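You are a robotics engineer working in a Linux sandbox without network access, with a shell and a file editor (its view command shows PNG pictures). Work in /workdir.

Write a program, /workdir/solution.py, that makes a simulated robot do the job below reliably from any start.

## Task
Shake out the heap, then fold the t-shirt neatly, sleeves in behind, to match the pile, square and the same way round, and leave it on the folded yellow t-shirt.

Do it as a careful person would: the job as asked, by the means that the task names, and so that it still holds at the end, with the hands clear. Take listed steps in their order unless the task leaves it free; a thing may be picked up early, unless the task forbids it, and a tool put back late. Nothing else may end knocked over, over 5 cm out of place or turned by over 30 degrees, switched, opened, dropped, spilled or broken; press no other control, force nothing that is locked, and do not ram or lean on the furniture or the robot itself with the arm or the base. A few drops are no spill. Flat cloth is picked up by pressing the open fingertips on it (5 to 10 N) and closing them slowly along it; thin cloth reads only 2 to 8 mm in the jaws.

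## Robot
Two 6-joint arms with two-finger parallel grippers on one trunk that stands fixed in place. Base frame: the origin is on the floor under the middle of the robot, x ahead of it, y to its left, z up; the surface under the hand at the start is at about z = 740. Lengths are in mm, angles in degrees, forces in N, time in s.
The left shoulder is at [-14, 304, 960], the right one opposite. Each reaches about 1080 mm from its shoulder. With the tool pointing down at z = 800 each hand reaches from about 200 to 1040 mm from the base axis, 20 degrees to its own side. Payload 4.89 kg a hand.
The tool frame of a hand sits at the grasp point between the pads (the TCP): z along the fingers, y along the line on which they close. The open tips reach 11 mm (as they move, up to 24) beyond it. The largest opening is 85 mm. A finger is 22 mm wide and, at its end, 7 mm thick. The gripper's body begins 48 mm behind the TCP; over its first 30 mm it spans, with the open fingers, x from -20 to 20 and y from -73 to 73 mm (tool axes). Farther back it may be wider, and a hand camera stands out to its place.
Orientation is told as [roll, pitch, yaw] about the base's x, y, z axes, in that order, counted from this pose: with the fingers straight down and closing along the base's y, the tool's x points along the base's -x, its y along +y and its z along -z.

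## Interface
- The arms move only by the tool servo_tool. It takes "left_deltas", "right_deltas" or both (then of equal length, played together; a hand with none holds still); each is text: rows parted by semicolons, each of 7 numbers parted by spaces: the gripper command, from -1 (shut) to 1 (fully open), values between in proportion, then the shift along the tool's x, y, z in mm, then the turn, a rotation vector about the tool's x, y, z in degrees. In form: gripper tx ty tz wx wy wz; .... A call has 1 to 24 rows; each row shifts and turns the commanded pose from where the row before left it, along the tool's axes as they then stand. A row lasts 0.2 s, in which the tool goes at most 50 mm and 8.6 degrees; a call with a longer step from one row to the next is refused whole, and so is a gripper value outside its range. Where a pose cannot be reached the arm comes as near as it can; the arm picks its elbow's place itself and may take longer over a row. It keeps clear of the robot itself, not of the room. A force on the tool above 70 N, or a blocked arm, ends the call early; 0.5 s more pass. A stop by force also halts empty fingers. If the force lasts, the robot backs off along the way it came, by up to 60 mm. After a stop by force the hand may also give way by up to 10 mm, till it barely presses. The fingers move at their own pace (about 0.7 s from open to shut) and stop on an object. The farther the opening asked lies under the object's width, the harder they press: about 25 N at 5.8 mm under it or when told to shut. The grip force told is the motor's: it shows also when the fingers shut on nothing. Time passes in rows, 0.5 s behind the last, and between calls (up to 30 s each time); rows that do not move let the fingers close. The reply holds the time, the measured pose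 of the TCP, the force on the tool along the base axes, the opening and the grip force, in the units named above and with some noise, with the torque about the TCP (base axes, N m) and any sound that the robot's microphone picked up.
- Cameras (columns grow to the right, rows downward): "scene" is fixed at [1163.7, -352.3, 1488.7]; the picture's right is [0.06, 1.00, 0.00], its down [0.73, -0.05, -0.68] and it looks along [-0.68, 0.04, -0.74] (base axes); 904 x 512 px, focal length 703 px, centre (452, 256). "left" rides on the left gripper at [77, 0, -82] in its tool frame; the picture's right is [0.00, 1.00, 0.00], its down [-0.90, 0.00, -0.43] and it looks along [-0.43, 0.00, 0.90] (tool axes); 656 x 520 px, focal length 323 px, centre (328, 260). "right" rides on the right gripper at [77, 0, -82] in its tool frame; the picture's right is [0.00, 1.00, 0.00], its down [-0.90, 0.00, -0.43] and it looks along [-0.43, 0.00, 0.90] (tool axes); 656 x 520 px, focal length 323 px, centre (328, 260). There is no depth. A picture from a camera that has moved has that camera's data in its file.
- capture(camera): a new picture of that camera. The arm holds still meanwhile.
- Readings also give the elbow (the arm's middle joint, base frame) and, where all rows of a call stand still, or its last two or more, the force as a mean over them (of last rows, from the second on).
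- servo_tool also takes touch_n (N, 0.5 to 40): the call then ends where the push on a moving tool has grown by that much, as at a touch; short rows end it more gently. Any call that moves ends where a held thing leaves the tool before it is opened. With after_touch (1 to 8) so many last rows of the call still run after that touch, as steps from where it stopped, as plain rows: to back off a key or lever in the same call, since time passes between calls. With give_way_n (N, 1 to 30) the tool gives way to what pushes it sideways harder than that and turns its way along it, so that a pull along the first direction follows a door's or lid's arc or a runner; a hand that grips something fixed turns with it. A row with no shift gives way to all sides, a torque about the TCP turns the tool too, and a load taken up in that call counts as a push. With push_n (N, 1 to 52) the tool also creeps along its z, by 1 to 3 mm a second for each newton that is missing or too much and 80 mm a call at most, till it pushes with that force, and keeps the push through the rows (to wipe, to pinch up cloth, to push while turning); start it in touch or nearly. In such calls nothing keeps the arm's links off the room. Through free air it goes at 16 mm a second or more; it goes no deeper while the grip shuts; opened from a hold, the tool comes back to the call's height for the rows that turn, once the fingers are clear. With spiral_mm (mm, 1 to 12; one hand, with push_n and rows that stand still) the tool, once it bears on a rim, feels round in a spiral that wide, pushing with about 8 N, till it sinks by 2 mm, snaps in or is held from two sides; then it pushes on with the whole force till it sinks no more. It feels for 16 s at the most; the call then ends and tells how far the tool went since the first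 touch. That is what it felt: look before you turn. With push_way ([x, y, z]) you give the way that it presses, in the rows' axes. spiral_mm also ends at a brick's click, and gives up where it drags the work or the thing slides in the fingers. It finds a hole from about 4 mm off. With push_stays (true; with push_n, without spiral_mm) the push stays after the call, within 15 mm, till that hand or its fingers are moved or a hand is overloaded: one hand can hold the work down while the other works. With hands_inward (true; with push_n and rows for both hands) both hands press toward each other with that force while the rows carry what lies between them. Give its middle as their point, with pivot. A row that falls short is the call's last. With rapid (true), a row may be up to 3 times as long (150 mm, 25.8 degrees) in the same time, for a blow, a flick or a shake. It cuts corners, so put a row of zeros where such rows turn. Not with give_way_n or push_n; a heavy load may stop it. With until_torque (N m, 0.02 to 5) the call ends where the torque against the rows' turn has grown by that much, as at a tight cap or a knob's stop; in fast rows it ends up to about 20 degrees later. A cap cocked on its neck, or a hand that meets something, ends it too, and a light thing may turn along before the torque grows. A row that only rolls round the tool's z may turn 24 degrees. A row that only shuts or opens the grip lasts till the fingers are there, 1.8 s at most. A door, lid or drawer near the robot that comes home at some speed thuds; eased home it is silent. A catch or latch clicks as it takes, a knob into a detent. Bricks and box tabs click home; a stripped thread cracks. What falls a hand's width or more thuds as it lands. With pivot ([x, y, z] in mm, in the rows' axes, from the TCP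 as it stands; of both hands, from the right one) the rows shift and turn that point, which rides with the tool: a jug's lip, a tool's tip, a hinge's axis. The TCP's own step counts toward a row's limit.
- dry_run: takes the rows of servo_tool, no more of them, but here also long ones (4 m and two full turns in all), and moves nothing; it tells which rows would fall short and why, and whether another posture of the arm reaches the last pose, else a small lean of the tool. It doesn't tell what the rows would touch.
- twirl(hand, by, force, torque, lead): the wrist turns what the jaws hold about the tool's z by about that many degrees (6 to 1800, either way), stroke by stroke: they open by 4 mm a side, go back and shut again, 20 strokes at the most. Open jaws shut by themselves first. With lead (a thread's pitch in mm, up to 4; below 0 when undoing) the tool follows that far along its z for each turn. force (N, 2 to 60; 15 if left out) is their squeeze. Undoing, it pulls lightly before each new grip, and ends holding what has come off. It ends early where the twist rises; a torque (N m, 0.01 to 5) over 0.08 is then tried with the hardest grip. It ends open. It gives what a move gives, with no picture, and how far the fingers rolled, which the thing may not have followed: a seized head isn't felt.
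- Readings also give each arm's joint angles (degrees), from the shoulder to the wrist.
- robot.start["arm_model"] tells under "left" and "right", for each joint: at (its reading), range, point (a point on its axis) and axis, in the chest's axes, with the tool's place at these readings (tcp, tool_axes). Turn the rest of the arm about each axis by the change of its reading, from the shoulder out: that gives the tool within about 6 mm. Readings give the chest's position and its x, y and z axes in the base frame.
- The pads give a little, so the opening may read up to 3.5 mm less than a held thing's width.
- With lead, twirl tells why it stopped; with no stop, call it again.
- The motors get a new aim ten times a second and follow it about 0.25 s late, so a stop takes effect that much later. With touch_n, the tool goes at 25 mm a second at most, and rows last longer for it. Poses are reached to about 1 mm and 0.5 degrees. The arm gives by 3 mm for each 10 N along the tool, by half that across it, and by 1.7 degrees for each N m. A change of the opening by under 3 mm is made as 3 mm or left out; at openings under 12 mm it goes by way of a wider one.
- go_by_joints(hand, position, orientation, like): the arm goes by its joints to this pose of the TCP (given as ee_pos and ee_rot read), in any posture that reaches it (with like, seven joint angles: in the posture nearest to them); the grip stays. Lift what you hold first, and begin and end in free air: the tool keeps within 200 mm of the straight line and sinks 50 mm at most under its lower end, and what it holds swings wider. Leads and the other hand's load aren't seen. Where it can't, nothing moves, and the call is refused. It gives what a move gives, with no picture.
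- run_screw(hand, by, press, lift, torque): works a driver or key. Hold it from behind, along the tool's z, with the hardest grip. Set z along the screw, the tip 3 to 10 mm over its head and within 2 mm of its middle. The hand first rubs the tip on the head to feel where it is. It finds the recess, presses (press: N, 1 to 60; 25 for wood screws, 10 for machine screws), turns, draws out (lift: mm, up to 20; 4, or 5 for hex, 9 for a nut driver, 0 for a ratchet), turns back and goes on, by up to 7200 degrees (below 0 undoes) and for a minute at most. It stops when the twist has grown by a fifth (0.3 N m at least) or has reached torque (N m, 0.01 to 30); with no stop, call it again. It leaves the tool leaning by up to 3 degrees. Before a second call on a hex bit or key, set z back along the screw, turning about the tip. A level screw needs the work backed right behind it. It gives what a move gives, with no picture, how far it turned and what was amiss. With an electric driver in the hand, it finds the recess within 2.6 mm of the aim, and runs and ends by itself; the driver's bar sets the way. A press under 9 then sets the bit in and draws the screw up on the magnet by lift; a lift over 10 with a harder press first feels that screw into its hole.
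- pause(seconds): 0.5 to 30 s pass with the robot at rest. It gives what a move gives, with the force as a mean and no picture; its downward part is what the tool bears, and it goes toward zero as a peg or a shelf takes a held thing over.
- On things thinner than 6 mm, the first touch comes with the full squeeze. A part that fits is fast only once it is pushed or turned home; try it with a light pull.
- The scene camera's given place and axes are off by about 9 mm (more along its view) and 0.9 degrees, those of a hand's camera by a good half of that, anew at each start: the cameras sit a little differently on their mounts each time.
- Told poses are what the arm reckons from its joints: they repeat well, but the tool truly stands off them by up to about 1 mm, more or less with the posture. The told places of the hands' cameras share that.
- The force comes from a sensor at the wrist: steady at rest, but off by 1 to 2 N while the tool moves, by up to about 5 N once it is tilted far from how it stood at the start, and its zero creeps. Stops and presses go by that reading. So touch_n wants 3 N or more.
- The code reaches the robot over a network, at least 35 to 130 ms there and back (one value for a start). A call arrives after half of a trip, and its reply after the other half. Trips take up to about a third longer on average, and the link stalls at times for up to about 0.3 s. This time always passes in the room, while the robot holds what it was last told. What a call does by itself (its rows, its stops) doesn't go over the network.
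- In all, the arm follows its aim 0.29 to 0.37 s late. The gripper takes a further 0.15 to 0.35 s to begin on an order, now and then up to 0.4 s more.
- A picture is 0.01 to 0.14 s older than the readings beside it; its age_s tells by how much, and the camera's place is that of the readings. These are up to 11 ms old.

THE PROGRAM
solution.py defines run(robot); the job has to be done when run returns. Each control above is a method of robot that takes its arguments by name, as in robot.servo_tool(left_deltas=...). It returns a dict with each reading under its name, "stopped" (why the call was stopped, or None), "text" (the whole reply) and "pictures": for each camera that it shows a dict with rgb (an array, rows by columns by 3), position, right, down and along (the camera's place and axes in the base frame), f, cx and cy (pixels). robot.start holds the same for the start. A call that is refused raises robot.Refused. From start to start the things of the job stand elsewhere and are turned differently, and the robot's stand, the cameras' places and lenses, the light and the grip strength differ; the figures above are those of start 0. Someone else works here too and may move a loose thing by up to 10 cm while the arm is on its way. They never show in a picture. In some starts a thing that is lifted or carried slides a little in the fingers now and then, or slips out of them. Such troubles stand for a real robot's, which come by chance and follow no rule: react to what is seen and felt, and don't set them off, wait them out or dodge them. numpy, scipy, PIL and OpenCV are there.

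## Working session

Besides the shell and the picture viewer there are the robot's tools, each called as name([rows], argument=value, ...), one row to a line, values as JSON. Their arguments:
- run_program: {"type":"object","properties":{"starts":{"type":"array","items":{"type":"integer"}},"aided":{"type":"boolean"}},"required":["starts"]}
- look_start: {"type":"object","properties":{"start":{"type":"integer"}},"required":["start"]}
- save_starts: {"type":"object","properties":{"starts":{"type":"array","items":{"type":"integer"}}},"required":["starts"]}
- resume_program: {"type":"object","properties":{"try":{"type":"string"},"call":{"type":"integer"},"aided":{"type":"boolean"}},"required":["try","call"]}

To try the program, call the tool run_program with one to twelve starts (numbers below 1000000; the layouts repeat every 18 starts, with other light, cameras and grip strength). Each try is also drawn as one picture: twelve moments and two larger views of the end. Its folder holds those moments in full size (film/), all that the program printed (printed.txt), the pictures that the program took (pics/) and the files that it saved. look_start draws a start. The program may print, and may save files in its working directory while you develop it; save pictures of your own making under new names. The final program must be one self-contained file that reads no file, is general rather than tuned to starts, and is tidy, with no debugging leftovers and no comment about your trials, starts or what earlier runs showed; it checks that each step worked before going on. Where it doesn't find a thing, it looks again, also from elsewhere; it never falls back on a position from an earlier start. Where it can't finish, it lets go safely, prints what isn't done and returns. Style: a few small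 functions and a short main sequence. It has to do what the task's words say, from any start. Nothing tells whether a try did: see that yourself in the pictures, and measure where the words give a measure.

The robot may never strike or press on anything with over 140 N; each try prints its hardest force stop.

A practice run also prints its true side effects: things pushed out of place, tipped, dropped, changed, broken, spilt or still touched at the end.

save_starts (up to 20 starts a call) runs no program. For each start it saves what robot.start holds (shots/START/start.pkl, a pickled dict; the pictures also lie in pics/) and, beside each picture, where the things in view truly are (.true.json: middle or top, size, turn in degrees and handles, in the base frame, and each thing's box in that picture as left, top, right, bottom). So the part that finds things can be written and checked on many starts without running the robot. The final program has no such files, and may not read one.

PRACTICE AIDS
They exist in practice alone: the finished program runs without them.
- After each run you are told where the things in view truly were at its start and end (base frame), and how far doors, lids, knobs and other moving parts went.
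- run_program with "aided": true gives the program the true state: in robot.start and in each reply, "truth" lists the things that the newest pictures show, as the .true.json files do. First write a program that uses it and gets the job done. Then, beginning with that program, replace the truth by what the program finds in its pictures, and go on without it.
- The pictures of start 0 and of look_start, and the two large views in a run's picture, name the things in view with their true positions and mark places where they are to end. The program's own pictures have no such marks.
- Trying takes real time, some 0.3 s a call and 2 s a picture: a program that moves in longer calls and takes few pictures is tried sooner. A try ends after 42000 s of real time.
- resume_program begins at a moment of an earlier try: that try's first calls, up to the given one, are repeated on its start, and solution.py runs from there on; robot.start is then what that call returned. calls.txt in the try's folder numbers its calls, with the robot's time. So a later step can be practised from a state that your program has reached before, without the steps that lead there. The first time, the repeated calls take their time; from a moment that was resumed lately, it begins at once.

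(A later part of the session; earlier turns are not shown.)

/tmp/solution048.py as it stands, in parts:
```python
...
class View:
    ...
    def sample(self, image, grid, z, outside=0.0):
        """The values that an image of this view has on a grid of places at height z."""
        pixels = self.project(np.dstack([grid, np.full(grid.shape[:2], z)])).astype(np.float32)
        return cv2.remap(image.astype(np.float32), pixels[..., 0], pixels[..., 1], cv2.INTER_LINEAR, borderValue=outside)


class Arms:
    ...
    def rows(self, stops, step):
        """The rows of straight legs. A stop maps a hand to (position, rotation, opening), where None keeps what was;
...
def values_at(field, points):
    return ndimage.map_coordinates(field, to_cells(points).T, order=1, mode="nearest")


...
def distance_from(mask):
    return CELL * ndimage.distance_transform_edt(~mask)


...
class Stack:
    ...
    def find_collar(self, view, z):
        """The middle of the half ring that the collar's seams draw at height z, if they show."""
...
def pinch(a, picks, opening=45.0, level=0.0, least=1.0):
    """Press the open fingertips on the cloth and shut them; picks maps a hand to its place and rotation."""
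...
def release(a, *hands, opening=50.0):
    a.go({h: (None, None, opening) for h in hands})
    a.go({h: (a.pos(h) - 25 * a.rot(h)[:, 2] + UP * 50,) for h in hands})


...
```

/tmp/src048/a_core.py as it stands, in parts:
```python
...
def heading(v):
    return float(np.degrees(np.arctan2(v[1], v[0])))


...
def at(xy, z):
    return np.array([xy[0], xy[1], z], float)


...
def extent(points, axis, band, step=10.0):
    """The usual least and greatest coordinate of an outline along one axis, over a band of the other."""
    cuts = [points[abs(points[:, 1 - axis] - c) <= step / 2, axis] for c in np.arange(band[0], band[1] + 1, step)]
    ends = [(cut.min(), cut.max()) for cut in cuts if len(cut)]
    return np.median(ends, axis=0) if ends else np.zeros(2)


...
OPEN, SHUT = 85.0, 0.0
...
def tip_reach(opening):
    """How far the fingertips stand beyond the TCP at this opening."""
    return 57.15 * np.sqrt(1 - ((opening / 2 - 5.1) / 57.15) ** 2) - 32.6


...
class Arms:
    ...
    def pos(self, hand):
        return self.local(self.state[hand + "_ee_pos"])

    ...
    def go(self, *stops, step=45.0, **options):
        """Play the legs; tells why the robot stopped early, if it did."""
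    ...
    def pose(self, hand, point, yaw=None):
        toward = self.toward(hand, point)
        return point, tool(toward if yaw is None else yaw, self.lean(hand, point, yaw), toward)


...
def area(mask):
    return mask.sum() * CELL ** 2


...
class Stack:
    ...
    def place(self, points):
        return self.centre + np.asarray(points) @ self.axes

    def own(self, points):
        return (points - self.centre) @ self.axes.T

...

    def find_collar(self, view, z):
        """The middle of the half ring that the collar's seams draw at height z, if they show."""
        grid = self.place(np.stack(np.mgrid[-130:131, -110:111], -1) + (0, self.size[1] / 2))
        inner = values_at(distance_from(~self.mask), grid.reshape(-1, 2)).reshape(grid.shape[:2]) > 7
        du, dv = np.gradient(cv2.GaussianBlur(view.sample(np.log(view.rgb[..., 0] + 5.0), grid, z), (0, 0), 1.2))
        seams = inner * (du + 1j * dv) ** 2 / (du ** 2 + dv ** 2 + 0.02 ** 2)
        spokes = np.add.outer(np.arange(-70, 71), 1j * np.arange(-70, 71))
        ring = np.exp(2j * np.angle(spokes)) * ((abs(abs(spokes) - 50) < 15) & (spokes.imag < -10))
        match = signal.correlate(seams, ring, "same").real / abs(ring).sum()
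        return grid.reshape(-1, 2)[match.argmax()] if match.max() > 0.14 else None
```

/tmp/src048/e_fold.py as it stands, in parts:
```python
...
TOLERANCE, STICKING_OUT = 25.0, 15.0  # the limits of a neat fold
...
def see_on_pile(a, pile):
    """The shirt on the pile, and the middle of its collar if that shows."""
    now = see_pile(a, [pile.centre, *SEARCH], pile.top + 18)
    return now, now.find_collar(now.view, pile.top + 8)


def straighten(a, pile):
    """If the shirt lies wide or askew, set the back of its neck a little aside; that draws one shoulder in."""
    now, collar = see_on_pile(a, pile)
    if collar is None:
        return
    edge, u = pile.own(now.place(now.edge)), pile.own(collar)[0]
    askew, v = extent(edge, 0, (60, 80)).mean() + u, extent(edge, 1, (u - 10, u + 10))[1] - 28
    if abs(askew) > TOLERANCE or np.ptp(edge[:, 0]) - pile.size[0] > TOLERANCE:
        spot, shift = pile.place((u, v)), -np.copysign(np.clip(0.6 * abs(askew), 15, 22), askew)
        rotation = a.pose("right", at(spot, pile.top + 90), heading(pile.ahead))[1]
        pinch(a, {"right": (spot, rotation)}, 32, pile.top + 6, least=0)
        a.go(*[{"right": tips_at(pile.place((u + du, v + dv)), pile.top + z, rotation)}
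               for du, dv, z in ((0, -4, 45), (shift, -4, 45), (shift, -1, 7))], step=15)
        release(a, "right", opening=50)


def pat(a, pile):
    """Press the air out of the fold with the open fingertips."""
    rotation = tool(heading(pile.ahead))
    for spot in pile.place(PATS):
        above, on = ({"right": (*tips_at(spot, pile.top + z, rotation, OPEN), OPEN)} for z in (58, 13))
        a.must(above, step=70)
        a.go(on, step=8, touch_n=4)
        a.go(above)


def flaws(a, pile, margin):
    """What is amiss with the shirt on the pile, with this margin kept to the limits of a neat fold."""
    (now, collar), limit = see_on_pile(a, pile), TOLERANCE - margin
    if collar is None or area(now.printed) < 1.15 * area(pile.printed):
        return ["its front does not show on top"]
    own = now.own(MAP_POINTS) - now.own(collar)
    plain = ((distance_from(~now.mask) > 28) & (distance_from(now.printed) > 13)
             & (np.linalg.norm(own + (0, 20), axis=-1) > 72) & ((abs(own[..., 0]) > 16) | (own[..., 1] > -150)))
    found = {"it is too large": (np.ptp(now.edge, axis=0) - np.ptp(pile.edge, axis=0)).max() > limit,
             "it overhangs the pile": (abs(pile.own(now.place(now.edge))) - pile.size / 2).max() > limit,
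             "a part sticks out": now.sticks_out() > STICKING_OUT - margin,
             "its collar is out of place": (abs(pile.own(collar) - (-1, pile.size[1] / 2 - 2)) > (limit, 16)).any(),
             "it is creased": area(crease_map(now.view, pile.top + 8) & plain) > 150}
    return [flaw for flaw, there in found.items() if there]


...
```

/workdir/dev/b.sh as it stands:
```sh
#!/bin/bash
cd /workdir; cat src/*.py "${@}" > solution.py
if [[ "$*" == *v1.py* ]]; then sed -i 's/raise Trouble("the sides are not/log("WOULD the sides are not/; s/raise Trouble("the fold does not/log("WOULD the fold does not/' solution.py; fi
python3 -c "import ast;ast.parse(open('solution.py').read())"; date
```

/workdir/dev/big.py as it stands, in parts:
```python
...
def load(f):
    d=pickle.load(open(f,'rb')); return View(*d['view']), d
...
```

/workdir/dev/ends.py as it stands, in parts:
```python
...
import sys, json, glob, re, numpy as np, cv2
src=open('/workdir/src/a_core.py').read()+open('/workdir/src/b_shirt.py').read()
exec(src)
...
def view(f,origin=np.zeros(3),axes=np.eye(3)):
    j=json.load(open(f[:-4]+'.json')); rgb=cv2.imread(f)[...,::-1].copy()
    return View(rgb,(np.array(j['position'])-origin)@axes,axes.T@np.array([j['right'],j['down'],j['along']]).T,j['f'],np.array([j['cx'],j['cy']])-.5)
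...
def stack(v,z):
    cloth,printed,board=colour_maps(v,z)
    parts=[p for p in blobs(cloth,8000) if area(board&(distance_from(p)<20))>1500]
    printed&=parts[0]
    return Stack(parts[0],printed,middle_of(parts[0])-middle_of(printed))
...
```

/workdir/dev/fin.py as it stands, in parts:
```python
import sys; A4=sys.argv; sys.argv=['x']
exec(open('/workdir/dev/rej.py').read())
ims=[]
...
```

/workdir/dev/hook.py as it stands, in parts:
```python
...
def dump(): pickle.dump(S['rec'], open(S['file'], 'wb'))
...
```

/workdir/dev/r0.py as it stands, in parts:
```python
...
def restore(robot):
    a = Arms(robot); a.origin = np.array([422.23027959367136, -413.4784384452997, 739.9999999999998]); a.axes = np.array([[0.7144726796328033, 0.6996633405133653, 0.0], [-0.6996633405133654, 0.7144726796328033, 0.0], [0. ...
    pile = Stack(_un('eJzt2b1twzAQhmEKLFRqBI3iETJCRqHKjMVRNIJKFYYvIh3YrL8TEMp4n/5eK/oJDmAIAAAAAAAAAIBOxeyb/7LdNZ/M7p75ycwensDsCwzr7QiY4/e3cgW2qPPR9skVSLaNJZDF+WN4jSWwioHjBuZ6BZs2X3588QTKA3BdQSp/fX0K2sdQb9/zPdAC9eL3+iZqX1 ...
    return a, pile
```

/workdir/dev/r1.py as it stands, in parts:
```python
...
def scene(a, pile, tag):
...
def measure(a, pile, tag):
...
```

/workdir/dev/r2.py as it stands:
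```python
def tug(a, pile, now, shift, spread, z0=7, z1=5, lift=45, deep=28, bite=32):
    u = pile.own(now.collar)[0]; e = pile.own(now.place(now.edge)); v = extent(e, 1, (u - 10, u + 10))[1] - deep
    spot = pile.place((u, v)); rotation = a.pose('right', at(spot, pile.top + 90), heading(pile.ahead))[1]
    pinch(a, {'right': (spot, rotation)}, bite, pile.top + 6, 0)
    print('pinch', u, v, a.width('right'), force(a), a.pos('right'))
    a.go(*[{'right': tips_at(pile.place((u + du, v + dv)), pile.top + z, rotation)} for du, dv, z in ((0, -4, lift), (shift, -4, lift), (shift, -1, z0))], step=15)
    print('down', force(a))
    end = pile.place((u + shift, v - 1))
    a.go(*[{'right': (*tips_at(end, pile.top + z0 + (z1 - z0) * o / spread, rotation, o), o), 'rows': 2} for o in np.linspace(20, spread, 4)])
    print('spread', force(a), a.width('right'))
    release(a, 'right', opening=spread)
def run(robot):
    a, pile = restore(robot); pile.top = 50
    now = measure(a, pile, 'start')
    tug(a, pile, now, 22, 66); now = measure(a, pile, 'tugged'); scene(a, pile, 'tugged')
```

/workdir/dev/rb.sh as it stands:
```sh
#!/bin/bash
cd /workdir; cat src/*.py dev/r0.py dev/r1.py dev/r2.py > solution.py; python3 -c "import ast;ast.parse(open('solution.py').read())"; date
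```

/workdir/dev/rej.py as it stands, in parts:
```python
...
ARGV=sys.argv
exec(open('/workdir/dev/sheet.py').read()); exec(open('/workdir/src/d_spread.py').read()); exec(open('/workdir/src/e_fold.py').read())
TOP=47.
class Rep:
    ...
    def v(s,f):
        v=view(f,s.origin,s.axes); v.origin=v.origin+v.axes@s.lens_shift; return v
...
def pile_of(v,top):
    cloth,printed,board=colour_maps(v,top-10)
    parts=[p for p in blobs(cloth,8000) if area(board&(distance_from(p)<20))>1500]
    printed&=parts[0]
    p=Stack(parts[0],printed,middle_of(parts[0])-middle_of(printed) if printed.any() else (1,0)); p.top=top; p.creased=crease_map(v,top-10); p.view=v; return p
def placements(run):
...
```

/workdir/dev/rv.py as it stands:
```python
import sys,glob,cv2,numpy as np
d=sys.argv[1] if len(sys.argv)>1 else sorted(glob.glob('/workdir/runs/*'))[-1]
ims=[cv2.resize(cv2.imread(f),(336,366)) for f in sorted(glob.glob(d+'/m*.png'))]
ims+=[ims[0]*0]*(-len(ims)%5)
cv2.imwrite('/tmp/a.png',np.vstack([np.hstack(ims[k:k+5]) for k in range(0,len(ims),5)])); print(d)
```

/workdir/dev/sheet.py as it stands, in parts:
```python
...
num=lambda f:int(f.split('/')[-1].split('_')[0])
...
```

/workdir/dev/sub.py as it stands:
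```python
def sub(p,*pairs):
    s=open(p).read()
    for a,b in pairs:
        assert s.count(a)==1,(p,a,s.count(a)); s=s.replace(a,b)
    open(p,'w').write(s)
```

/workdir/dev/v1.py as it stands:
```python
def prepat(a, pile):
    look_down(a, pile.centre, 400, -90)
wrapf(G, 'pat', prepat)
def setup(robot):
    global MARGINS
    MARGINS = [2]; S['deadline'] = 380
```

View /tmp/a.png

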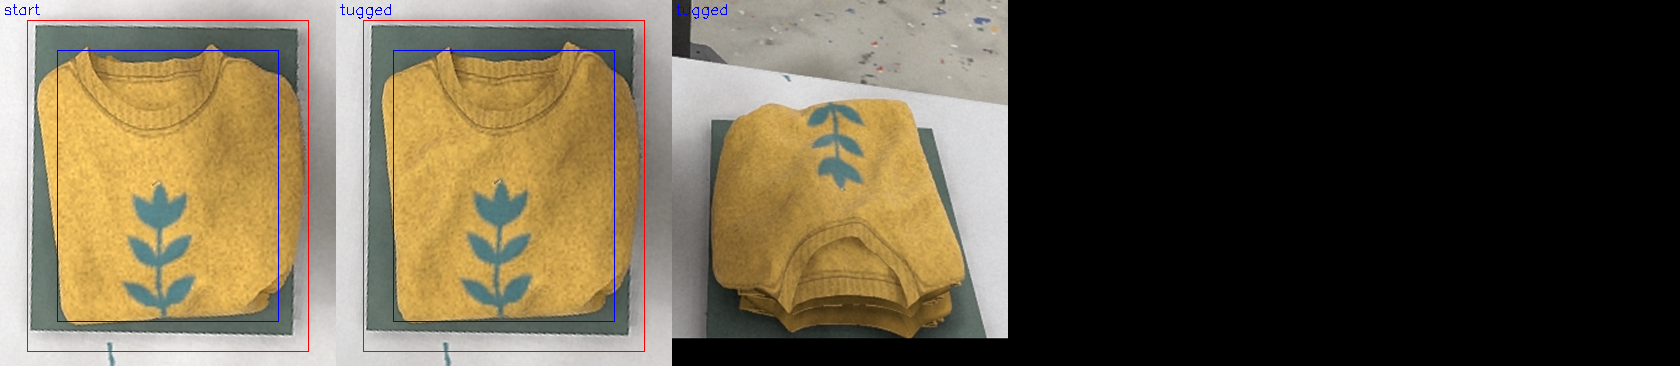

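```bash
cd /workdir; sed -i "s/tug(a, pile, now, 22, 66); now = measure(a, pile, 'tugged'); scene(a, pile, 'tugged')/tug(a, pile, now, 29, 66); now = measure(a, pile, 'tugged'); scene(a, pile, 'tugged'); pat(a, pile); measure(a, pile, 'patted'); scene(a, pile, 'end')/" dev/r2.py; dev/rb.sh
cat > dev/pleat.py <<'E'
import sys; A4=sys.argv; sys.argv=['x']
exec(open('/workdir/dev/rej.py').read())
import pickle
out=[]
for run in A4[1:]:
    try:
        for n,last,pile,packet,first,a,j in placements(run):
            k=[num(f) for f in a.fs].index(n); views=[('l',first)]
            if run[5:8]>='042': views.append(('E',pile_of(a.v(a.fs[k+1]),TOP+18)))
            for tag,now in views:
                collar=now.find_collar(now.view,TOP+8)
                if collar is None: continue
                grid=collar+np.stack(np.mgrid[-70:71,-80:21],-1)@now.axes
                out.append((run[-2:]+tag+str(n),np.dstack([now.view.sample(now.view.rgb[...,c],grid,TOP+8) for c in range(3)]),values_at(distance_from(~now.mask),grid.reshape(-1,2)).reshape(grid.shape[:2])))
    except Exception as e: print(run,e)
pickle.dump(out,open('/tmp/necks.pkl','wb')); print(len(out))
E
python3 dev/pleat.py runs/030_* runs/031_* runs/042_* runs/048_*
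```

```text
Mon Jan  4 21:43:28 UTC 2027
99
```

resume_program(try="031_start55", call=176, aided=true)

```text
start 55: the program ran to its end; ended at 359 s after 27 calls; force stops 0; side effects: none; picture: runs/050_start55/film.png
truly, at the start (base frame, mm): yellow pile top [831.0, -301.0, 791.0], turned -126.0 degrees; yellow printed t-shirt middle [572.0, -533.0, 770.0], its own corners (two of the hem, then the upper outer ends) [[627.0, -577.0, 742.0], [584.0, -543.0, 741.0], [618.0, -435.0, 741.0], [561.0, -629.0, 741.0]], the middle of its top edge [529.0, -453.0, 744.0], 20% lying open
truly, at the end (base frame, mm): yellow pile top [830.0, -300.0, 791.0], turned -126.0 degrees; yellow printed t-shirt middle [817.0, -304.0, 801.0], its own corners (two of the hem, then the upper outer ends) [[915.0, -341.0, 797.0], [885.0, -373.0, 802.0], [822.0, -332.0, 805.0], [838.0, -356.0, 809.0]], the middle of its top edge [905.0, -365.0, 796.0], 28% lying open; folded yellow t-shirt middle [824.0, -301.0, 780.0], turned -125.0 degrees; folded yellow t-shirt middle [840.0, -301.0, 759.0], turned -127.0 degrees; stock board middle [831.0, -301.0, 744.0], turned -126.0 degrees
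start      t=314 wall=1 more [29.  0.] LRFC [16. 21.  1.  3.] out 6 turn 3.0 collar [-15.  -9.] crease 0.0 W [-90  88] [-93 106] [-99 112] [-105  111] [-107  104]
pinch -15.409852112242964 75.40597995770092 3.2 [0.6 0.3 2.6] [282.  388.5  80.4]
down [-1.4  0.   5.9]
spread [-0.6 -0.6  7. ] 66.8
tugged     t=335 wall=223 more [22. -1.] LRFC [ 8. 20. -3.  5.] out 8 turn 1.5 collar [ 0. -4.] crease 180.0 W [-87  89] [-87 106] [-91 112] [-94 110] [-100  103]
      PILE [-4.5  2.8] -126.0
      TRUE hem [[-19, 96, 7], [24, 90, 12]] slv [[26, 14, 15], [37, 41, 19]] neck [[6, 102, 6]] corners [[-79, -104, 21], [92, -81, 16], [104, 87, -9], [-96, 86, 4]] thick 37
patted     t=359 wall=331 more [21.  0.] LRFC [ 9. 20. -3.  5.] out 6 turn 2.5 collar [ 0. -5.] crease 40.0 W [-87  91] [-88 107] [-92 111] [-96 109] [-101  104]
      PILE [-4.5  2.8] -126.0
      TRUE hem [[-19, 96, 7], [24, 90, 12]] slv [[26, 14, 15], [37, 41, 19]] neck [[6, 101, 6]] corners [[-79, -104, 18], [93, -82, 15], [104, 86, -11], [-96, 86, 4]] thick 36
```

```bash
cd /workdir; python3 dev/rv.py; cp /tmp/solution048.py solution.py
cat > dev/pleat2.py <<'E'
import pickle,cv2,numpy as np
out=pickle.load(open('/tmp/necks.pkl','rb')); rows=[]
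for name,im,inner in out:
    shade=cv2.GaussianBlur(np.log(im[...,0]+5.0),(0,0),1.5)
    du=np.gradient(shade,axis=0)*(inner>5)
    s=abs(du[70-28:70+29,80-28:80-7].mean(1)).max()
    rows.append((s,name,im))
rows.sort(key=lambda r:-r[0]); ims=[]
for s,name,im in rows[:40]:
    p=cv2.resize(np.ascontiguousarray(np.rot90(im)[...,::-1]).astype(np.uint8),None,fx=1.5,fy=1.5,interpolation=cv2.INTER_CUBIC)
    cv2.putText(p,'%s %.3f'%(name,s),(3,145),0,.5,(0,0,0),1); ims.append(p)
cv2.imwrite('/tmp/b.png',np.vstack([np.hstack(ims[k:k+8]) for k in range(0,40,8)])); print([round(float(r[0]),3) for r in rows])
E
python3 dev/pleat2.py
```

```text
/workdir/runs/050_start55
[0.099, 0.077, 0.07, 0.049, 0.039, 0.034, 0.034, 0.029, 0.029, 0.027, 0.025, 0.024, 0.024, 0.023, 0.023, 0.022, 0.022, 0.021, 0.021, 0.021, 0.02, 0.02, 0.019, 0.019, 0.018, 0.018, 0.018, 0.017, 0.017, 0.017, 0.017, 0.017, 0.017, 0.016, 0.016, 0.016, 0.016, 0.016, 0.016, 0.016, 0.016, 0.016, 0.015, 0.015, 0.015, 0.015, 0.015, 0.015, 0.014, 0.014, 0.014, 0.014, 0.014, 0.014, 0.014, 0.014, 0.014, 0.014, 0.014, 0.013, 0.013, 0.013, 0.013, 0.013, 0.013, 0.013, 0.013, 0.013, 0.012, 0.012, 0.012, 0.012, 0.012, 0.012, 0.012, 0.012, 0.012, 0.012, 0.011, 0.011, 0.011, 0.011, 0.011, 0.011, 0.011, 0.011, 0.01, 0.01, 0.01, 0.01, 0.01, 0.01, 0.009, 0.009, 0.009, 0.008, 0.008, 0.008, 0.007]
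```

View /tmp/a.png

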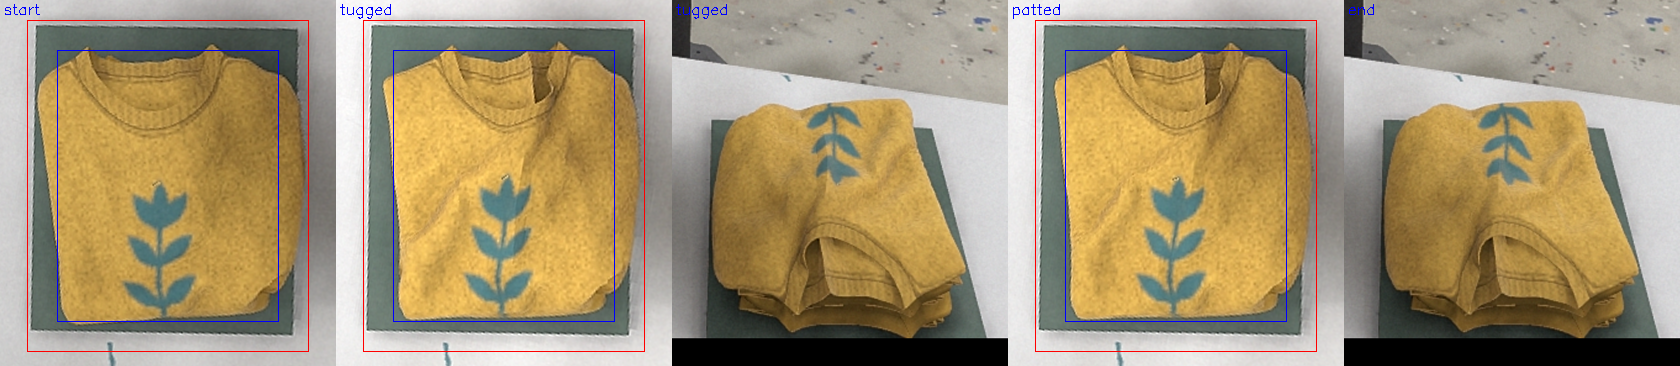

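View /tmp/b.png

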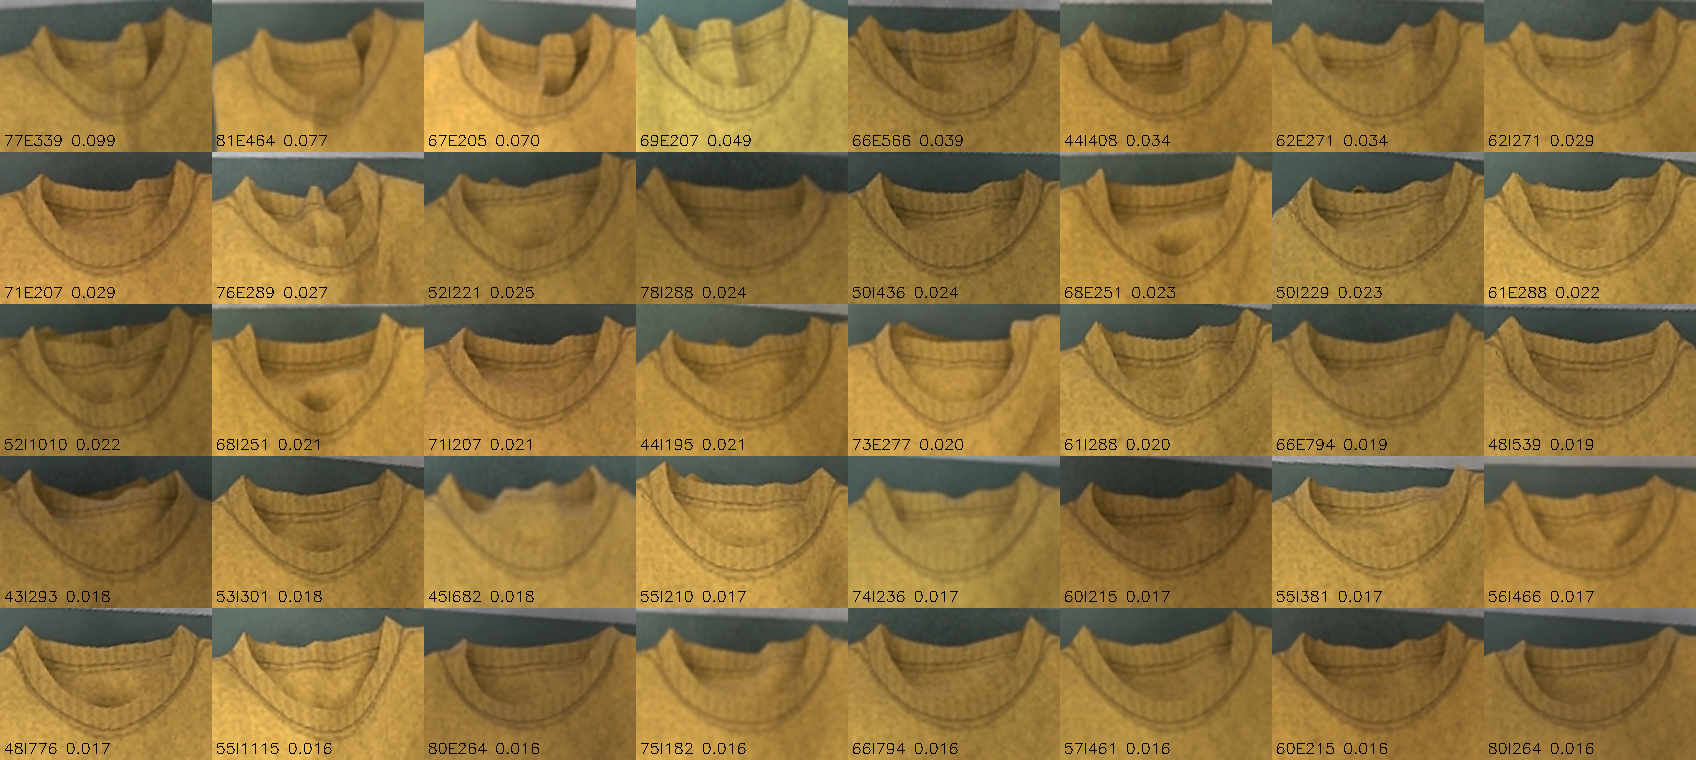

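```bash
cd /workdir; python3 - <<'E'
exec(open('dev/sub.py').read())
s=open('src/e_fold.py').read()
old=s[s.index("def straighten("):s.index("def pat(")]
new='''def shift_neck(a, pile, spot, shift):
    """Set the back of the neck aside, and stroke it flat with the opening fingers."""
    rotation = a.pose("right", at(spot, pile.top + 90), heading(pile.ahead))[1]
    pinch(a, {"right": (spot, rotation)}, 32, pile.top + 6, least=0)
    tips = a.pos("right") + tip_reach(SHUT) * rotation[:, 2]

    def stop(u, v, z, opening=SHUT):
        point = tips + at((u, v) @ pile.axes, z) - tip_reach(opening) * rotation[:, 2]
        return {"right": (point, rotation, opening), "rows": 2}
    a.go(stop(0, -4, 39), stop(shift, -4, 39), stop(shift, -1, 1), step=15)
    a.go(*[stop(shift, -1, 1 - opening / 33, opening) for opening in (20, 35, 50, 66)])
    release(a, "right", opening=66)


def straighten(a, pile):
    """If the shirt lies wide or askew, move its neck a little; that draws one shoulder in."""
    now, collar = see_on_pile(a, pile)
    if collar is None:
        return
    edge, u = pile.own(now.place(now.edge)), pile.own(collar)[0]
    askew, v = extent(edge, 0, (60, 80)).mean() + u, extent(edge, 1, (u - 10, u + 10))[1] - 28
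    if abs(askew) > TOLERANCE or np.ptp(edge[:, 0]) - pile.size[0] > TOLERANCE:
        shift_neck(a, pile, pile.place((u, v)), -np.copysign(np.clip(0.6 * abs(askew), 16, 21), askew))


'''
sub('src/e_fold.py',(old,new),
 ('''             "it is creased": area(''','''             "its neck is pleated": now.pleated(now.view, collar, pile.top + 8),
             "it is creased": area('''))
open('src/a_core.py','a').write('''
    def pleated(self, view, collar, z):
        """Does a pleat cast its shadow along the back of the neck?"""
        grid = collar + np.stack(np.mgrid[-33:34, -33:-2], -1) @ self.axes
        slope = np.gradient(cv2.GaussianBlur(view.sample(np.log(view.rgb[..., 0] + 5.0), grid, z), (0, 0), 1.5), axis=0)
        return abs((slope * self.within(grid, 5))[5:-5, 5:-5].mean(1)).max() > 0.045
''')
sub('src/a_core.py',
 ('''        inner = values_at(distance_from(~self.mask), grid.reshape(-1, 2)).reshape(grid.shape[:2]) > 7
''',''),
 ("seams = inner * (du","seams = self.within(grid, 7) * (du"),
 ('''    def find_collar(self''','''    def within(self, grid, depth):
        return values_at(distance_from(~self.mask), grid.reshape(-1, 2)).reshape(grid.shape[:2]) > depth

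    def find_collar(self'''))
E
tail -32 src/a_core.py; head -5 src/b_shirt.py
python3 dev/fin.py /tmp/a.png runs/048_start7[3467] runs/048_start81 runs/042_start6[279] | cut -c1-14,85-
cat > dev/r2.py <<'E'
def run(robot):
    a, pile = restore(robot); pile.top = 50
    now = measure(a, pile, 'start')
    straighten(a, pile); now = measure(a, pile, 'tugged'); scene(a, pile, 'tugged')
    pat(a, pile); measure(a, pile, 'patted'); scene(a, pile, 'end'); print(flaws(a, pile, 2))
E
python3 dev/mkres.py runs/048_start76 289; cp dev/r0.py /tmp/r0_76.py; dev/rb.sh; sed -n 245,251p runs/048_start76/calls.txt
```

```text
            angle -= heading((2 * span, far - near))
        limits = np.array([extent(own, 0, (-80, 70)), (extent(own, 1, (-60, 60))[0], own[:, 1].max())])
        self.centre, self.size = middle_of(mask) + limits.mean(1) @ self.axes, np.ptp(limits, axis=1)
        self.edge = self.own(edge)

    def place(self, points):
        return self.centre + np.asarray(points) @ self.axes

    def own(self, points):
        return (points - self.centre) @ self.axes.T

    def sticks_out(self):
        return (abs(self.edge) - self.size / 2).max()

    def within(self, grid, depth):
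        return values_at(distance_from(~self.mask), grid.reshape(-1, 2)).reshape(grid.shape[:2]) > depth

    def find_collar(self, view, z):
        """The middle of the half ring that the collar's seams draw at height z, if they show."""
        grid = self.place(np.stack(np.mgrid[-130:131, -110:111], -1) + (0, self.size[1] / 2))
        du, dv = np.gradient(cv2.GaussianBlur(view.sample(np.log(view.rgb[..., 0] + 5.0), grid, z), (0, 0), 1.2))
        seams = self.within(grid, 7) * (du + 1j * dv) ** 2 / (du ** 2 + dv ** 2 + 0.02 ** 2)
        spokes = np.add.outer(np.arange(-70, 71), 1j * np.arange(-70, 71))
        ring = np.exp(2j * np.angle(spokes)) * ((abs(abs(spokes) - 50) < 15) & (spokes.imag < -10))
        match = signal.correlate(seams, ring, "same").real / abs(ring).sum()
        return grid.reshape(-1, 2)[match.argmax()] if match.max() > 0.14 else None

    def pleated(self, view, collar, z):
        """Does a pleat cast its shadow along the back of the neck?"""
        grid = collar + np.stack(np.mgrid[-33:34, -33:-2], -1) @ self.axes
        slope = np.gradient(cv2.GaussianBlur(view.sample(np.log(view.rgb[..., 0] + 5.0), grid, z), (0, 0), 1.5), axis=0)
        return abs((slope * self.within(grid, 5))[5:-5, 5:-5].mean(1)).max() > 0.045


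# ---------------------------------------------------------------- the shirt's cut
# Half of its outline when flat: u across from the middle, v up from the hem; each edge has a name.
CUT = [((0, 0), "hem"), ((155, 0), "side"), ((159, 256), "sleeve"), ((195, 245), "sleeve"), ((243, 325), "arm"),
73  277 laid t.] []
73  277 END  t-12.] []
74  236 laid   2.] []
74  236 END    2.] []
76  289 laid t2.] ['o large']
76  289 END  t] []
77  339 laid t  1.] []
77  339 END  t1.] ['pleated']
81  464 laid t-0.] ['f place']
81  464 END  t  2.] ['pleated']
62  271 laid  -2.] []
62  271 END   -1.] []
67  205 laid t 2.] []
67  205 END  t 0.] ['pleated']
69  207 laid t3.] ['he pile']
69  207 END  t7.] ['pleated']
[186.70814415 357.33660511] 7.127205656479714 [183.82052394 225.49876825] [ 421.50906034 -415.66439212  740.        ]
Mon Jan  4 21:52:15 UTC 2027
245 457.0 s servo_tool
246 458.7 s servo_tool
247 462.1 s servo_tool
248 462.2 s capture
249 464.6 s servo_tool
250 466.2 s servo_tool
251 472.2 s servo_tool
```

resume_program(try="048_start76", call=248, aided=true)

```text
start 76: the program ran to its end; ended at 510 s after 31 calls; force stops 0; side effects: none; picture: runs/051_start76/film.png
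truly, at the start (base frame, mm): yellow pile top [811.0, -295.0, 791.0], turned -128.0 degrees; yellow printed t-shirt middle [602.0, -528.0, 770.0], its own corners (two of the hem, then the upper outer ends) [[547.0, -483.0, 742.0], [590.0, -518.0, 741.0], [556.0, -625.0, 741.0], [613.0, -432.0, 741.0]], the middle of its top edge [644.0, -608.0, 744.0], 20% lying open
truly, at the end (base frame, mm): yellow pile top [812.0, -294.0, 791.0], turned -129.0 degrees; yellow printed t-shirt middle [800.0, -299.0, 803.0], its own corners (two of the hem, then the upper outer ends) [[866.0, -341.0, 800.0], [852.0, -387.0, 795.0], [860.0, -315.0, 799.0], [838.0, -343.0, 803.0]], the middle of its top edge [884.0, -372.0, 798.0], 27% lying open; folded yellow t-shirt middle [805.0, -294.0, 780.0], turned -127.0 degrees; folded yellow t-shirt middle [820.0, -295.0, 759.0], turned -130.0 degrees; stock board middle [812.0, -294.0, 744.0], turned -129.0 degrees
start      t=463 wall=3102 more [22. 12.] LRFC [14. 12.  2. 12.] out 12 turn 0.5 collar [-5.  1.] crease 0.0 W [-82  85] [-87  90] [-93  99] [-102  103] [-106  103]
tugged     t=487 wall=3340 more [21. 13.] LRFC [ 4. 21. -3. 13.] out 10 turn -2.5 collar [15.  3.] crease 156.0 W [-82  87] [-87  93] [-90 101] [-93 106] [-96 113]
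      PILE [-2.7  6.3] -129.0
      TRUE hem [[2, 78, 10], [48, 95, 5]] slv [[-15, 57, 9], [20, 57, 13]] neck [[16, 111, 8]] corners [[-72, -99, 32], [80, -102, 10], [112, 100, 2], [-93, 88, 10]] thick 38
patted     t=509 wall=3492 more [23. 11.] LRFC [ 6. 20. -2. 11.] out 11 turn -1.9 collar [7. 4.] crease 92.0 W [-84  86] [-88  94] [-89 101] [-95 106] [-98 112]
      PILE [-2.7  6.3] -129.0
      TRUE hem [[2, 78, 10], [47, 95, 5]] slv [[-15, 57, 9], [20, 57, 13]] neck [[15, 111, 8]] corners [[-74, -100, 29], [81, -102, 9], [106, 105, 6], [-93, 88, 7]] thick 32
['its neck is pleated']
```

```bash
cd /workdir; python3 dev/rv.py; dev/b.sh
```

```text
/workdir/runs/051_start76
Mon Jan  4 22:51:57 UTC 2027
```

View /tmp/a.png

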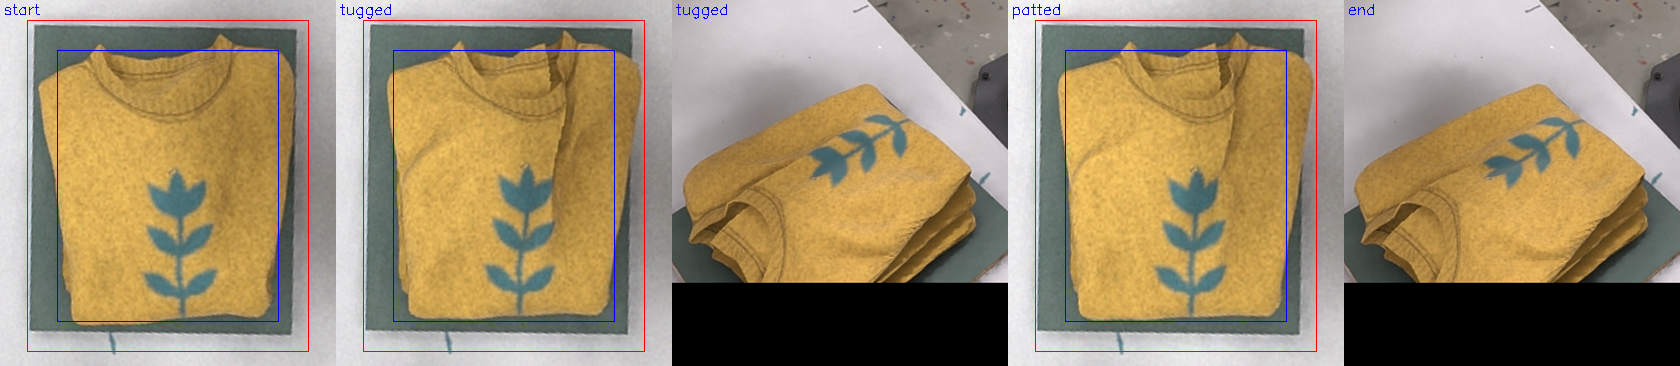

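```bash
cd /workdir; cat > dev/r2.py <<'E'
def run(robot):
    a, pile = restore(robot); pile.top = 50
    now = measure(a, pile, 'start')
    u = pile.own(now.collar)[0]; e = pile.own(now.place(now.edge)); v = extent(e, 1, (u - 10, u + 10))[1]
    shift_neck(a, pile, pile.place((u, v - 15)), 12); now = measure(a, pile, 'tugged'); scene(a, pile, 'tugged'); print(flaws(a, pile, 2))
E
dev/rb.sh
```

```text
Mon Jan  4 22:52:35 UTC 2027
```

resume_program(try="048_start76", call=248, aided=true)

```text
start 76: the program ran to its end; ended at 482 s after 14 calls; force stops 0; side effects: none; picture: runs/052_start76/film.png
truly, at the start (base frame, mm): yellow pile top [811.0, -295.0, 791.0], turned -128.0 degrees; yellow printed t-shirt middle [602.0, -528.0, 770.0], its own corners (two of the hem, then the upper outer ends) [[547.0, -483.0, 742.0], [590.0, -518.0, 741.0], [556.0, -625.0, 741.0], [613.0, -432.0, 741.0]], the middle of its top edge [644.0, -608.0, 744.0], 20% lying open
truly, at the end (base frame, mm): yellow pile top [812.0, -294.0, 791.0], turned -129.0 degrees; yellow printed t-shirt middle [799.0, -301.0, 804.0], its own corners (two of the hem, then the upper outer ends) [[858.0, -346.0, 801.0], [844.0, -393.0, 797.0], [859.0, -324.0, 800.0], [836.0, -350.0, 804.0]], the middle of its top edge [886.0, -369.0, 797.0], 28% lying open; folded yellow t-shirt middle [805.0, -294.0, 780.0], turned -127.0 degrees; folded yellow t-shirt middle [820.0, -295.0, 759.0], turned -130.0 degrees; stock board middle [812.0, -294.0, 744.0], turned -129.0 degrees
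start      t=463 wall=2 more [23. 11.] LRFC [15. 12.  2. 10.] out 13 turn 0.6 collar [-5.  2.] crease 0.0 W [-83  85] [-87  90] [-93  98] [-102  104] [-106  103]
tugged     t=480 wall=225 more [25. 11.] LRFC [ 4. 24. -3. 11.] out 11 turn -3.2 collar [10.  5.] crease 0.0 W [-83  85] [-87  96] [-89 105] [-93 112] [-96 116]
      PILE [-2.7  6.3] -129.0
      TRUE hem [[11, 74, 11], [56, 92, 7]] slv [[-8, 62, 10], [27, 59, 14]] neck [[12, 111, 7]] corners [[-74, -98, 31], [79, -104, 9], [115, 98, -3], [-89, 98, 9]] thick 36
['it is too large', 'it overhangs the pile']
```

```bash
cd /workdir; python3 dev/rv.py; dev/b.sh
```

```text
/workdir/runs/052_start76
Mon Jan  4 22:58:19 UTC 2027
```

View /tmp/a.png

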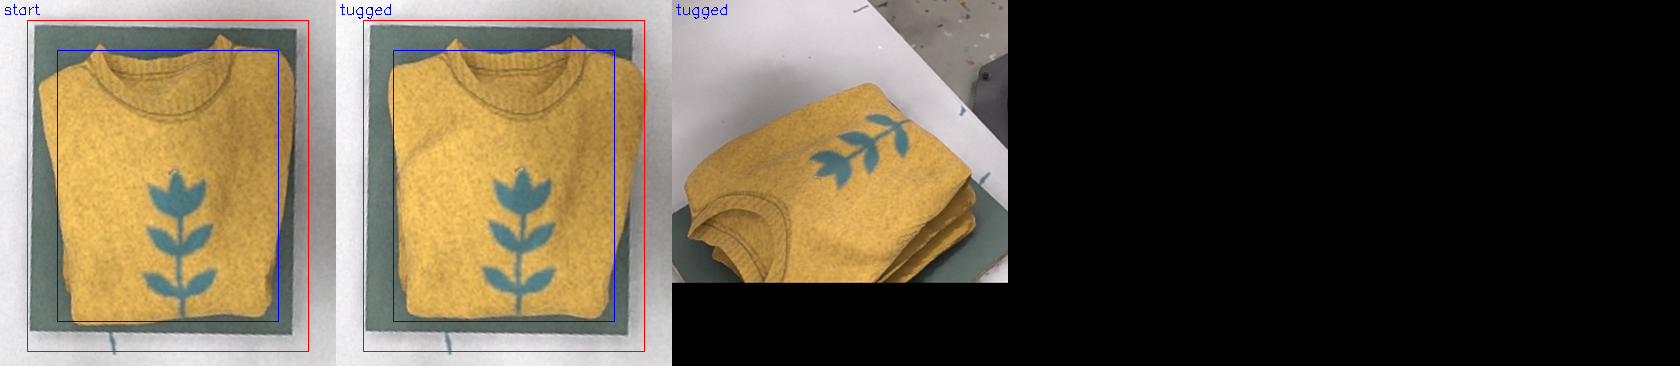

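```bash
cd /workdir; sed -i 's/v - 15)), 12)/v - 15)), 20)/' dev/r2.py; dev/rb.sh
```

```text
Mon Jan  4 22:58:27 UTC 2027
```

resume_program(try="048_start76", call=248, aided=true)

```text
start 76: the program ran to its end; ended at 485 s after 14 calls; force stops 0; side effects: none; picture: runs/053_start76/film.png
truly, at the start (base frame, mm): yellow pile top [811.0, -295.0, 791.0], turned -128.0 degrees; yellow printed t-shirt middle [602.0, -528.0, 770.0], its own corners (two of the hem, then the upper outer ends) [[547.0, -483.0, 742.0], [590.0, -518.0, 741.0], [556.0, -625.0, 741.0], [613.0, -432.0, 741.0]], the middle of its top edge [644.0, -608.0, 744.0], 20% lying open
truly, at the end (base frame, mm): yellow pile top [812.0, -294.0, 791.0], turned -129.0 degrees; yellow printed t-shirt middle [800.0, -301.0, 804.0], its own corners (two of the hem, then the upper outer ends) [[860.0, -348.0, 800.0], [847.0, -392.0, 794.0], [861.0, -321.0, 800.0], [839.0, -349.0, 804.0]], the middle of its top edge [886.0, -368.0, 800.0], 28% lying open; folded yellow t-shirt middle [805.0, -294.0, 780.0], turned -127.0 degrees; folded yellow t-shirt middle [820.0, -295.0, 759.0], turned -130.0 degrees; stock board middle [812.0, -294.0, 744.0], turned -129.0 degrees
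start      t=463 wall=2 more [23. 11.] LRFC [15. 12.  2. 10.] out 13 turn 0.6 collar [-5.  2.] crease 0.0 W [-83  85] [-87  90] [-93  98] [-102  104] [-106  103]
tugged     t=484 wall=277 more [25. 15.] LRFC [ 3. 25. -4. 15.] out 11 turn -3.1 collar [14.  3.] crease 0.0 W [-83  85] [-87  96] [-88 103] [-92 112] [-95 116]
      PILE [-2.7  6.3] -129.0
      TRUE hem [[11, 77, 10], [54, 94, 4]] slv [[-11, 62, 10], [25, 61, 14]] neck [[11, 110, 10]] corners [[-74, -98, 31], [79, -102, 10], [112, 100, -2], [-86, 99, 8]] thick 36
['it is too large', 'it overhangs the pile']
```

```bash
cd /workdir; python3 dev/rv.py; dev/b.sh; python3 dev/rej.py /tmp/b.png runs/030_* runs/031_* runs/042_* runs/048_* | grep -v '\[\]$' | cut -c1-12,48-
```

```text
/workdir/runs/053_start76
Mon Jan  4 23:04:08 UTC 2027
36  256      more [31. -1.] LRFC [ 7. 28. -1.  2.] out 12 turn -2.3 collar [ 32. -12.] ['o large', 'he pile', 'f place']
36  537      more [39. 28.] LRFC [14. 29. 12. 13.] out 14 turn -1.7 collar [2. 7.] ['o large', 'he pile', 'cks out']
36  833      more [26. 12.] LRFC [14. 15.  6.  8.] out 8 turn 0.1 collar [-8. -2.] ['o large']
41  293      more [27.  8.] LRFC [15. 17.  1.  7.] out 10 turn -1.3 collar [-7.  2.] ['o large']
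43  293      more [26.  3.] LRFC [ 4. 26.  4. -1.] out 8 turn -0.1 collar [ 22. -10.] ['o large', 'he pile']
43  583      more [11. 12.] LRFC [17.  1.  8. 12.] out 5 turn 3.7 collar [-32.   2.] ['f place']
44  195      more [11. 17.] LRFC [18. -1. 12. 14.] out 5 turn 4.2 collar [-36.   0.] ['f place']
45  277      more [26. 21.] LRFC [12. 20.  4. 13.] out 11 turn -2.6 collar [2. 5.] ['o large']
45  682      more [12.  7.] LRFC [-1. 18. -1.  2.] out 7 turn -3.6 collar [27. -6.] ['f place']
46  358      more [34. 17.] LRFC [14. 22.  9.  8.] out 14 turn -0.6 collar [16. -0.] ['o large', 'cks out']
46  638      more [37.  9.] LRFC [16. 25.  5.  3.] out 9 turn -1.4 collar [20. -8.] ['o large', 'he pile']
48  373      more [22. 17.] LRFC [23.  1. 11. 16.] out 7 turn 3.7 collar [-28.  -5.] ['f place']
48  539      more [27. 20.] LRFC [12. 19.  7. 14.] out 8 turn -0.3 collar [9. 2.] ['o large']
48  776      more [30. 11.] LRFC [22. 11.  7. 10.] out 10 turn 2.0 collar [-9.  1.] ['o large']
48 1024      more [27.  7.] LRFC [19. 11.  4.  7.] out 9 turn 2.4 collar [ 6. -2.] ['o large']
48 1221 END  more [14. 18.] LRFC [19. -2. 13. 15.] out 7 turn 4.8 collar [-28.  -3.] ['f place']
50  229      more [ 7. 17.] LRFC [16. -3.  9. 15.] out 4 turn 4.2 collar [-39.  -2.] ['f place']
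51  294      more [30. 11.] LRFC [ 3. 30.  4.  5.] out 8 turn -2.7 collar [18. -5.] ['o large', 'he pile']
51  470      more [30.  4.] LRFC [13. 20.  0.  6.] out 8 turn 0.1 collar [11.  0.] ['o large']
52  221      more [16.  8.] LRFC [14.  5. -3. 14.] out 5 turn 1.7 collar [-26.  -6.] ['f place']
52  639      more [16.  8.] LRFC [24. -2. -4. 15.] out 7 turn 6.1 collar [-11.  -9.] ['he pile']
55  210      more [31.  4.] LRFC [17. 21.  2.  5.] out 6 turn 3.5 collar [-16.  -9.] ['o large']
55  381      more [25. 14.] LRFC [17. 11. -2. 19.] out 10 turn 1.2 collar [-7.  7.] ['o large']
55  589      more [25. 17.] LRFC [15. 15.  2. 15.] out 8 turn -0.6 collar [-13.   8.] ['o large']
55 1115      more [29.  8.] LRFC [19. 15.  1. 11.] out 8 turn 0.6 collar [-19.  -1.] ['o large']
55 1293 END  more [21. 14.] LRFC [ 2. 26. -1. 13.] out 6 turn -2.5 collar [-2. -3.] ['he pile']
56  239      more [21.  4.] LRFC [ 6. 21.  1.  4.] out 6 turn -4.0 collar [28. -4.] ['f place']
57  238      more [30. -1.] LRFC [16. 20.  2.  4.] out 7 turn 3.0 collar [ 1. -5.] ['o large']
59  513      more [32. 11.] LRFC [14. 22. -4. 15.] out 9 turn -2.1 collar [-9. -2.] ['o large']
64  323      more [11. 20.] LRFC [ 3. 12.  7. 12.] out 7 turn -1.3 collar [-6. 15.] ['f place']
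66  566      more [22. 24.] LRFC [11. 15. 10. 14.] out 9 turn -0.8 collar [5. 4.] ['o large']
69  207      more [21. 19.] LRFC [-3. 27.  3.  8.] out 9 turn -6.5 collar [-0. -3.] ['he pile']
73  277      more [2. 3.] LRFC [ 7. -2.  7. -1.] out 7 turn 1.7 collar [-26. -14.] ['f place']
75  182      more [18. 18.] LRFC [16.  6. 10. 14.] out 15 turn 1.9 collar [4. 5.] ['cks out']
76  289      more [25. 12.] LRFC [16. 13.  3. 12.] out 13 turn 0.9 collar [-5.  2.] ['o large']
78  288      more [17. 10.] LRFC [17.  7.  7.  2.] out 15 turn 2.4 collar [ 1. -3.] ['cks out']
81  464      more [-0. 17.] LRFC [10. -3.  8. 15.] out 9 turn 2.5 collar [-37.  -0.] ['f place']
```

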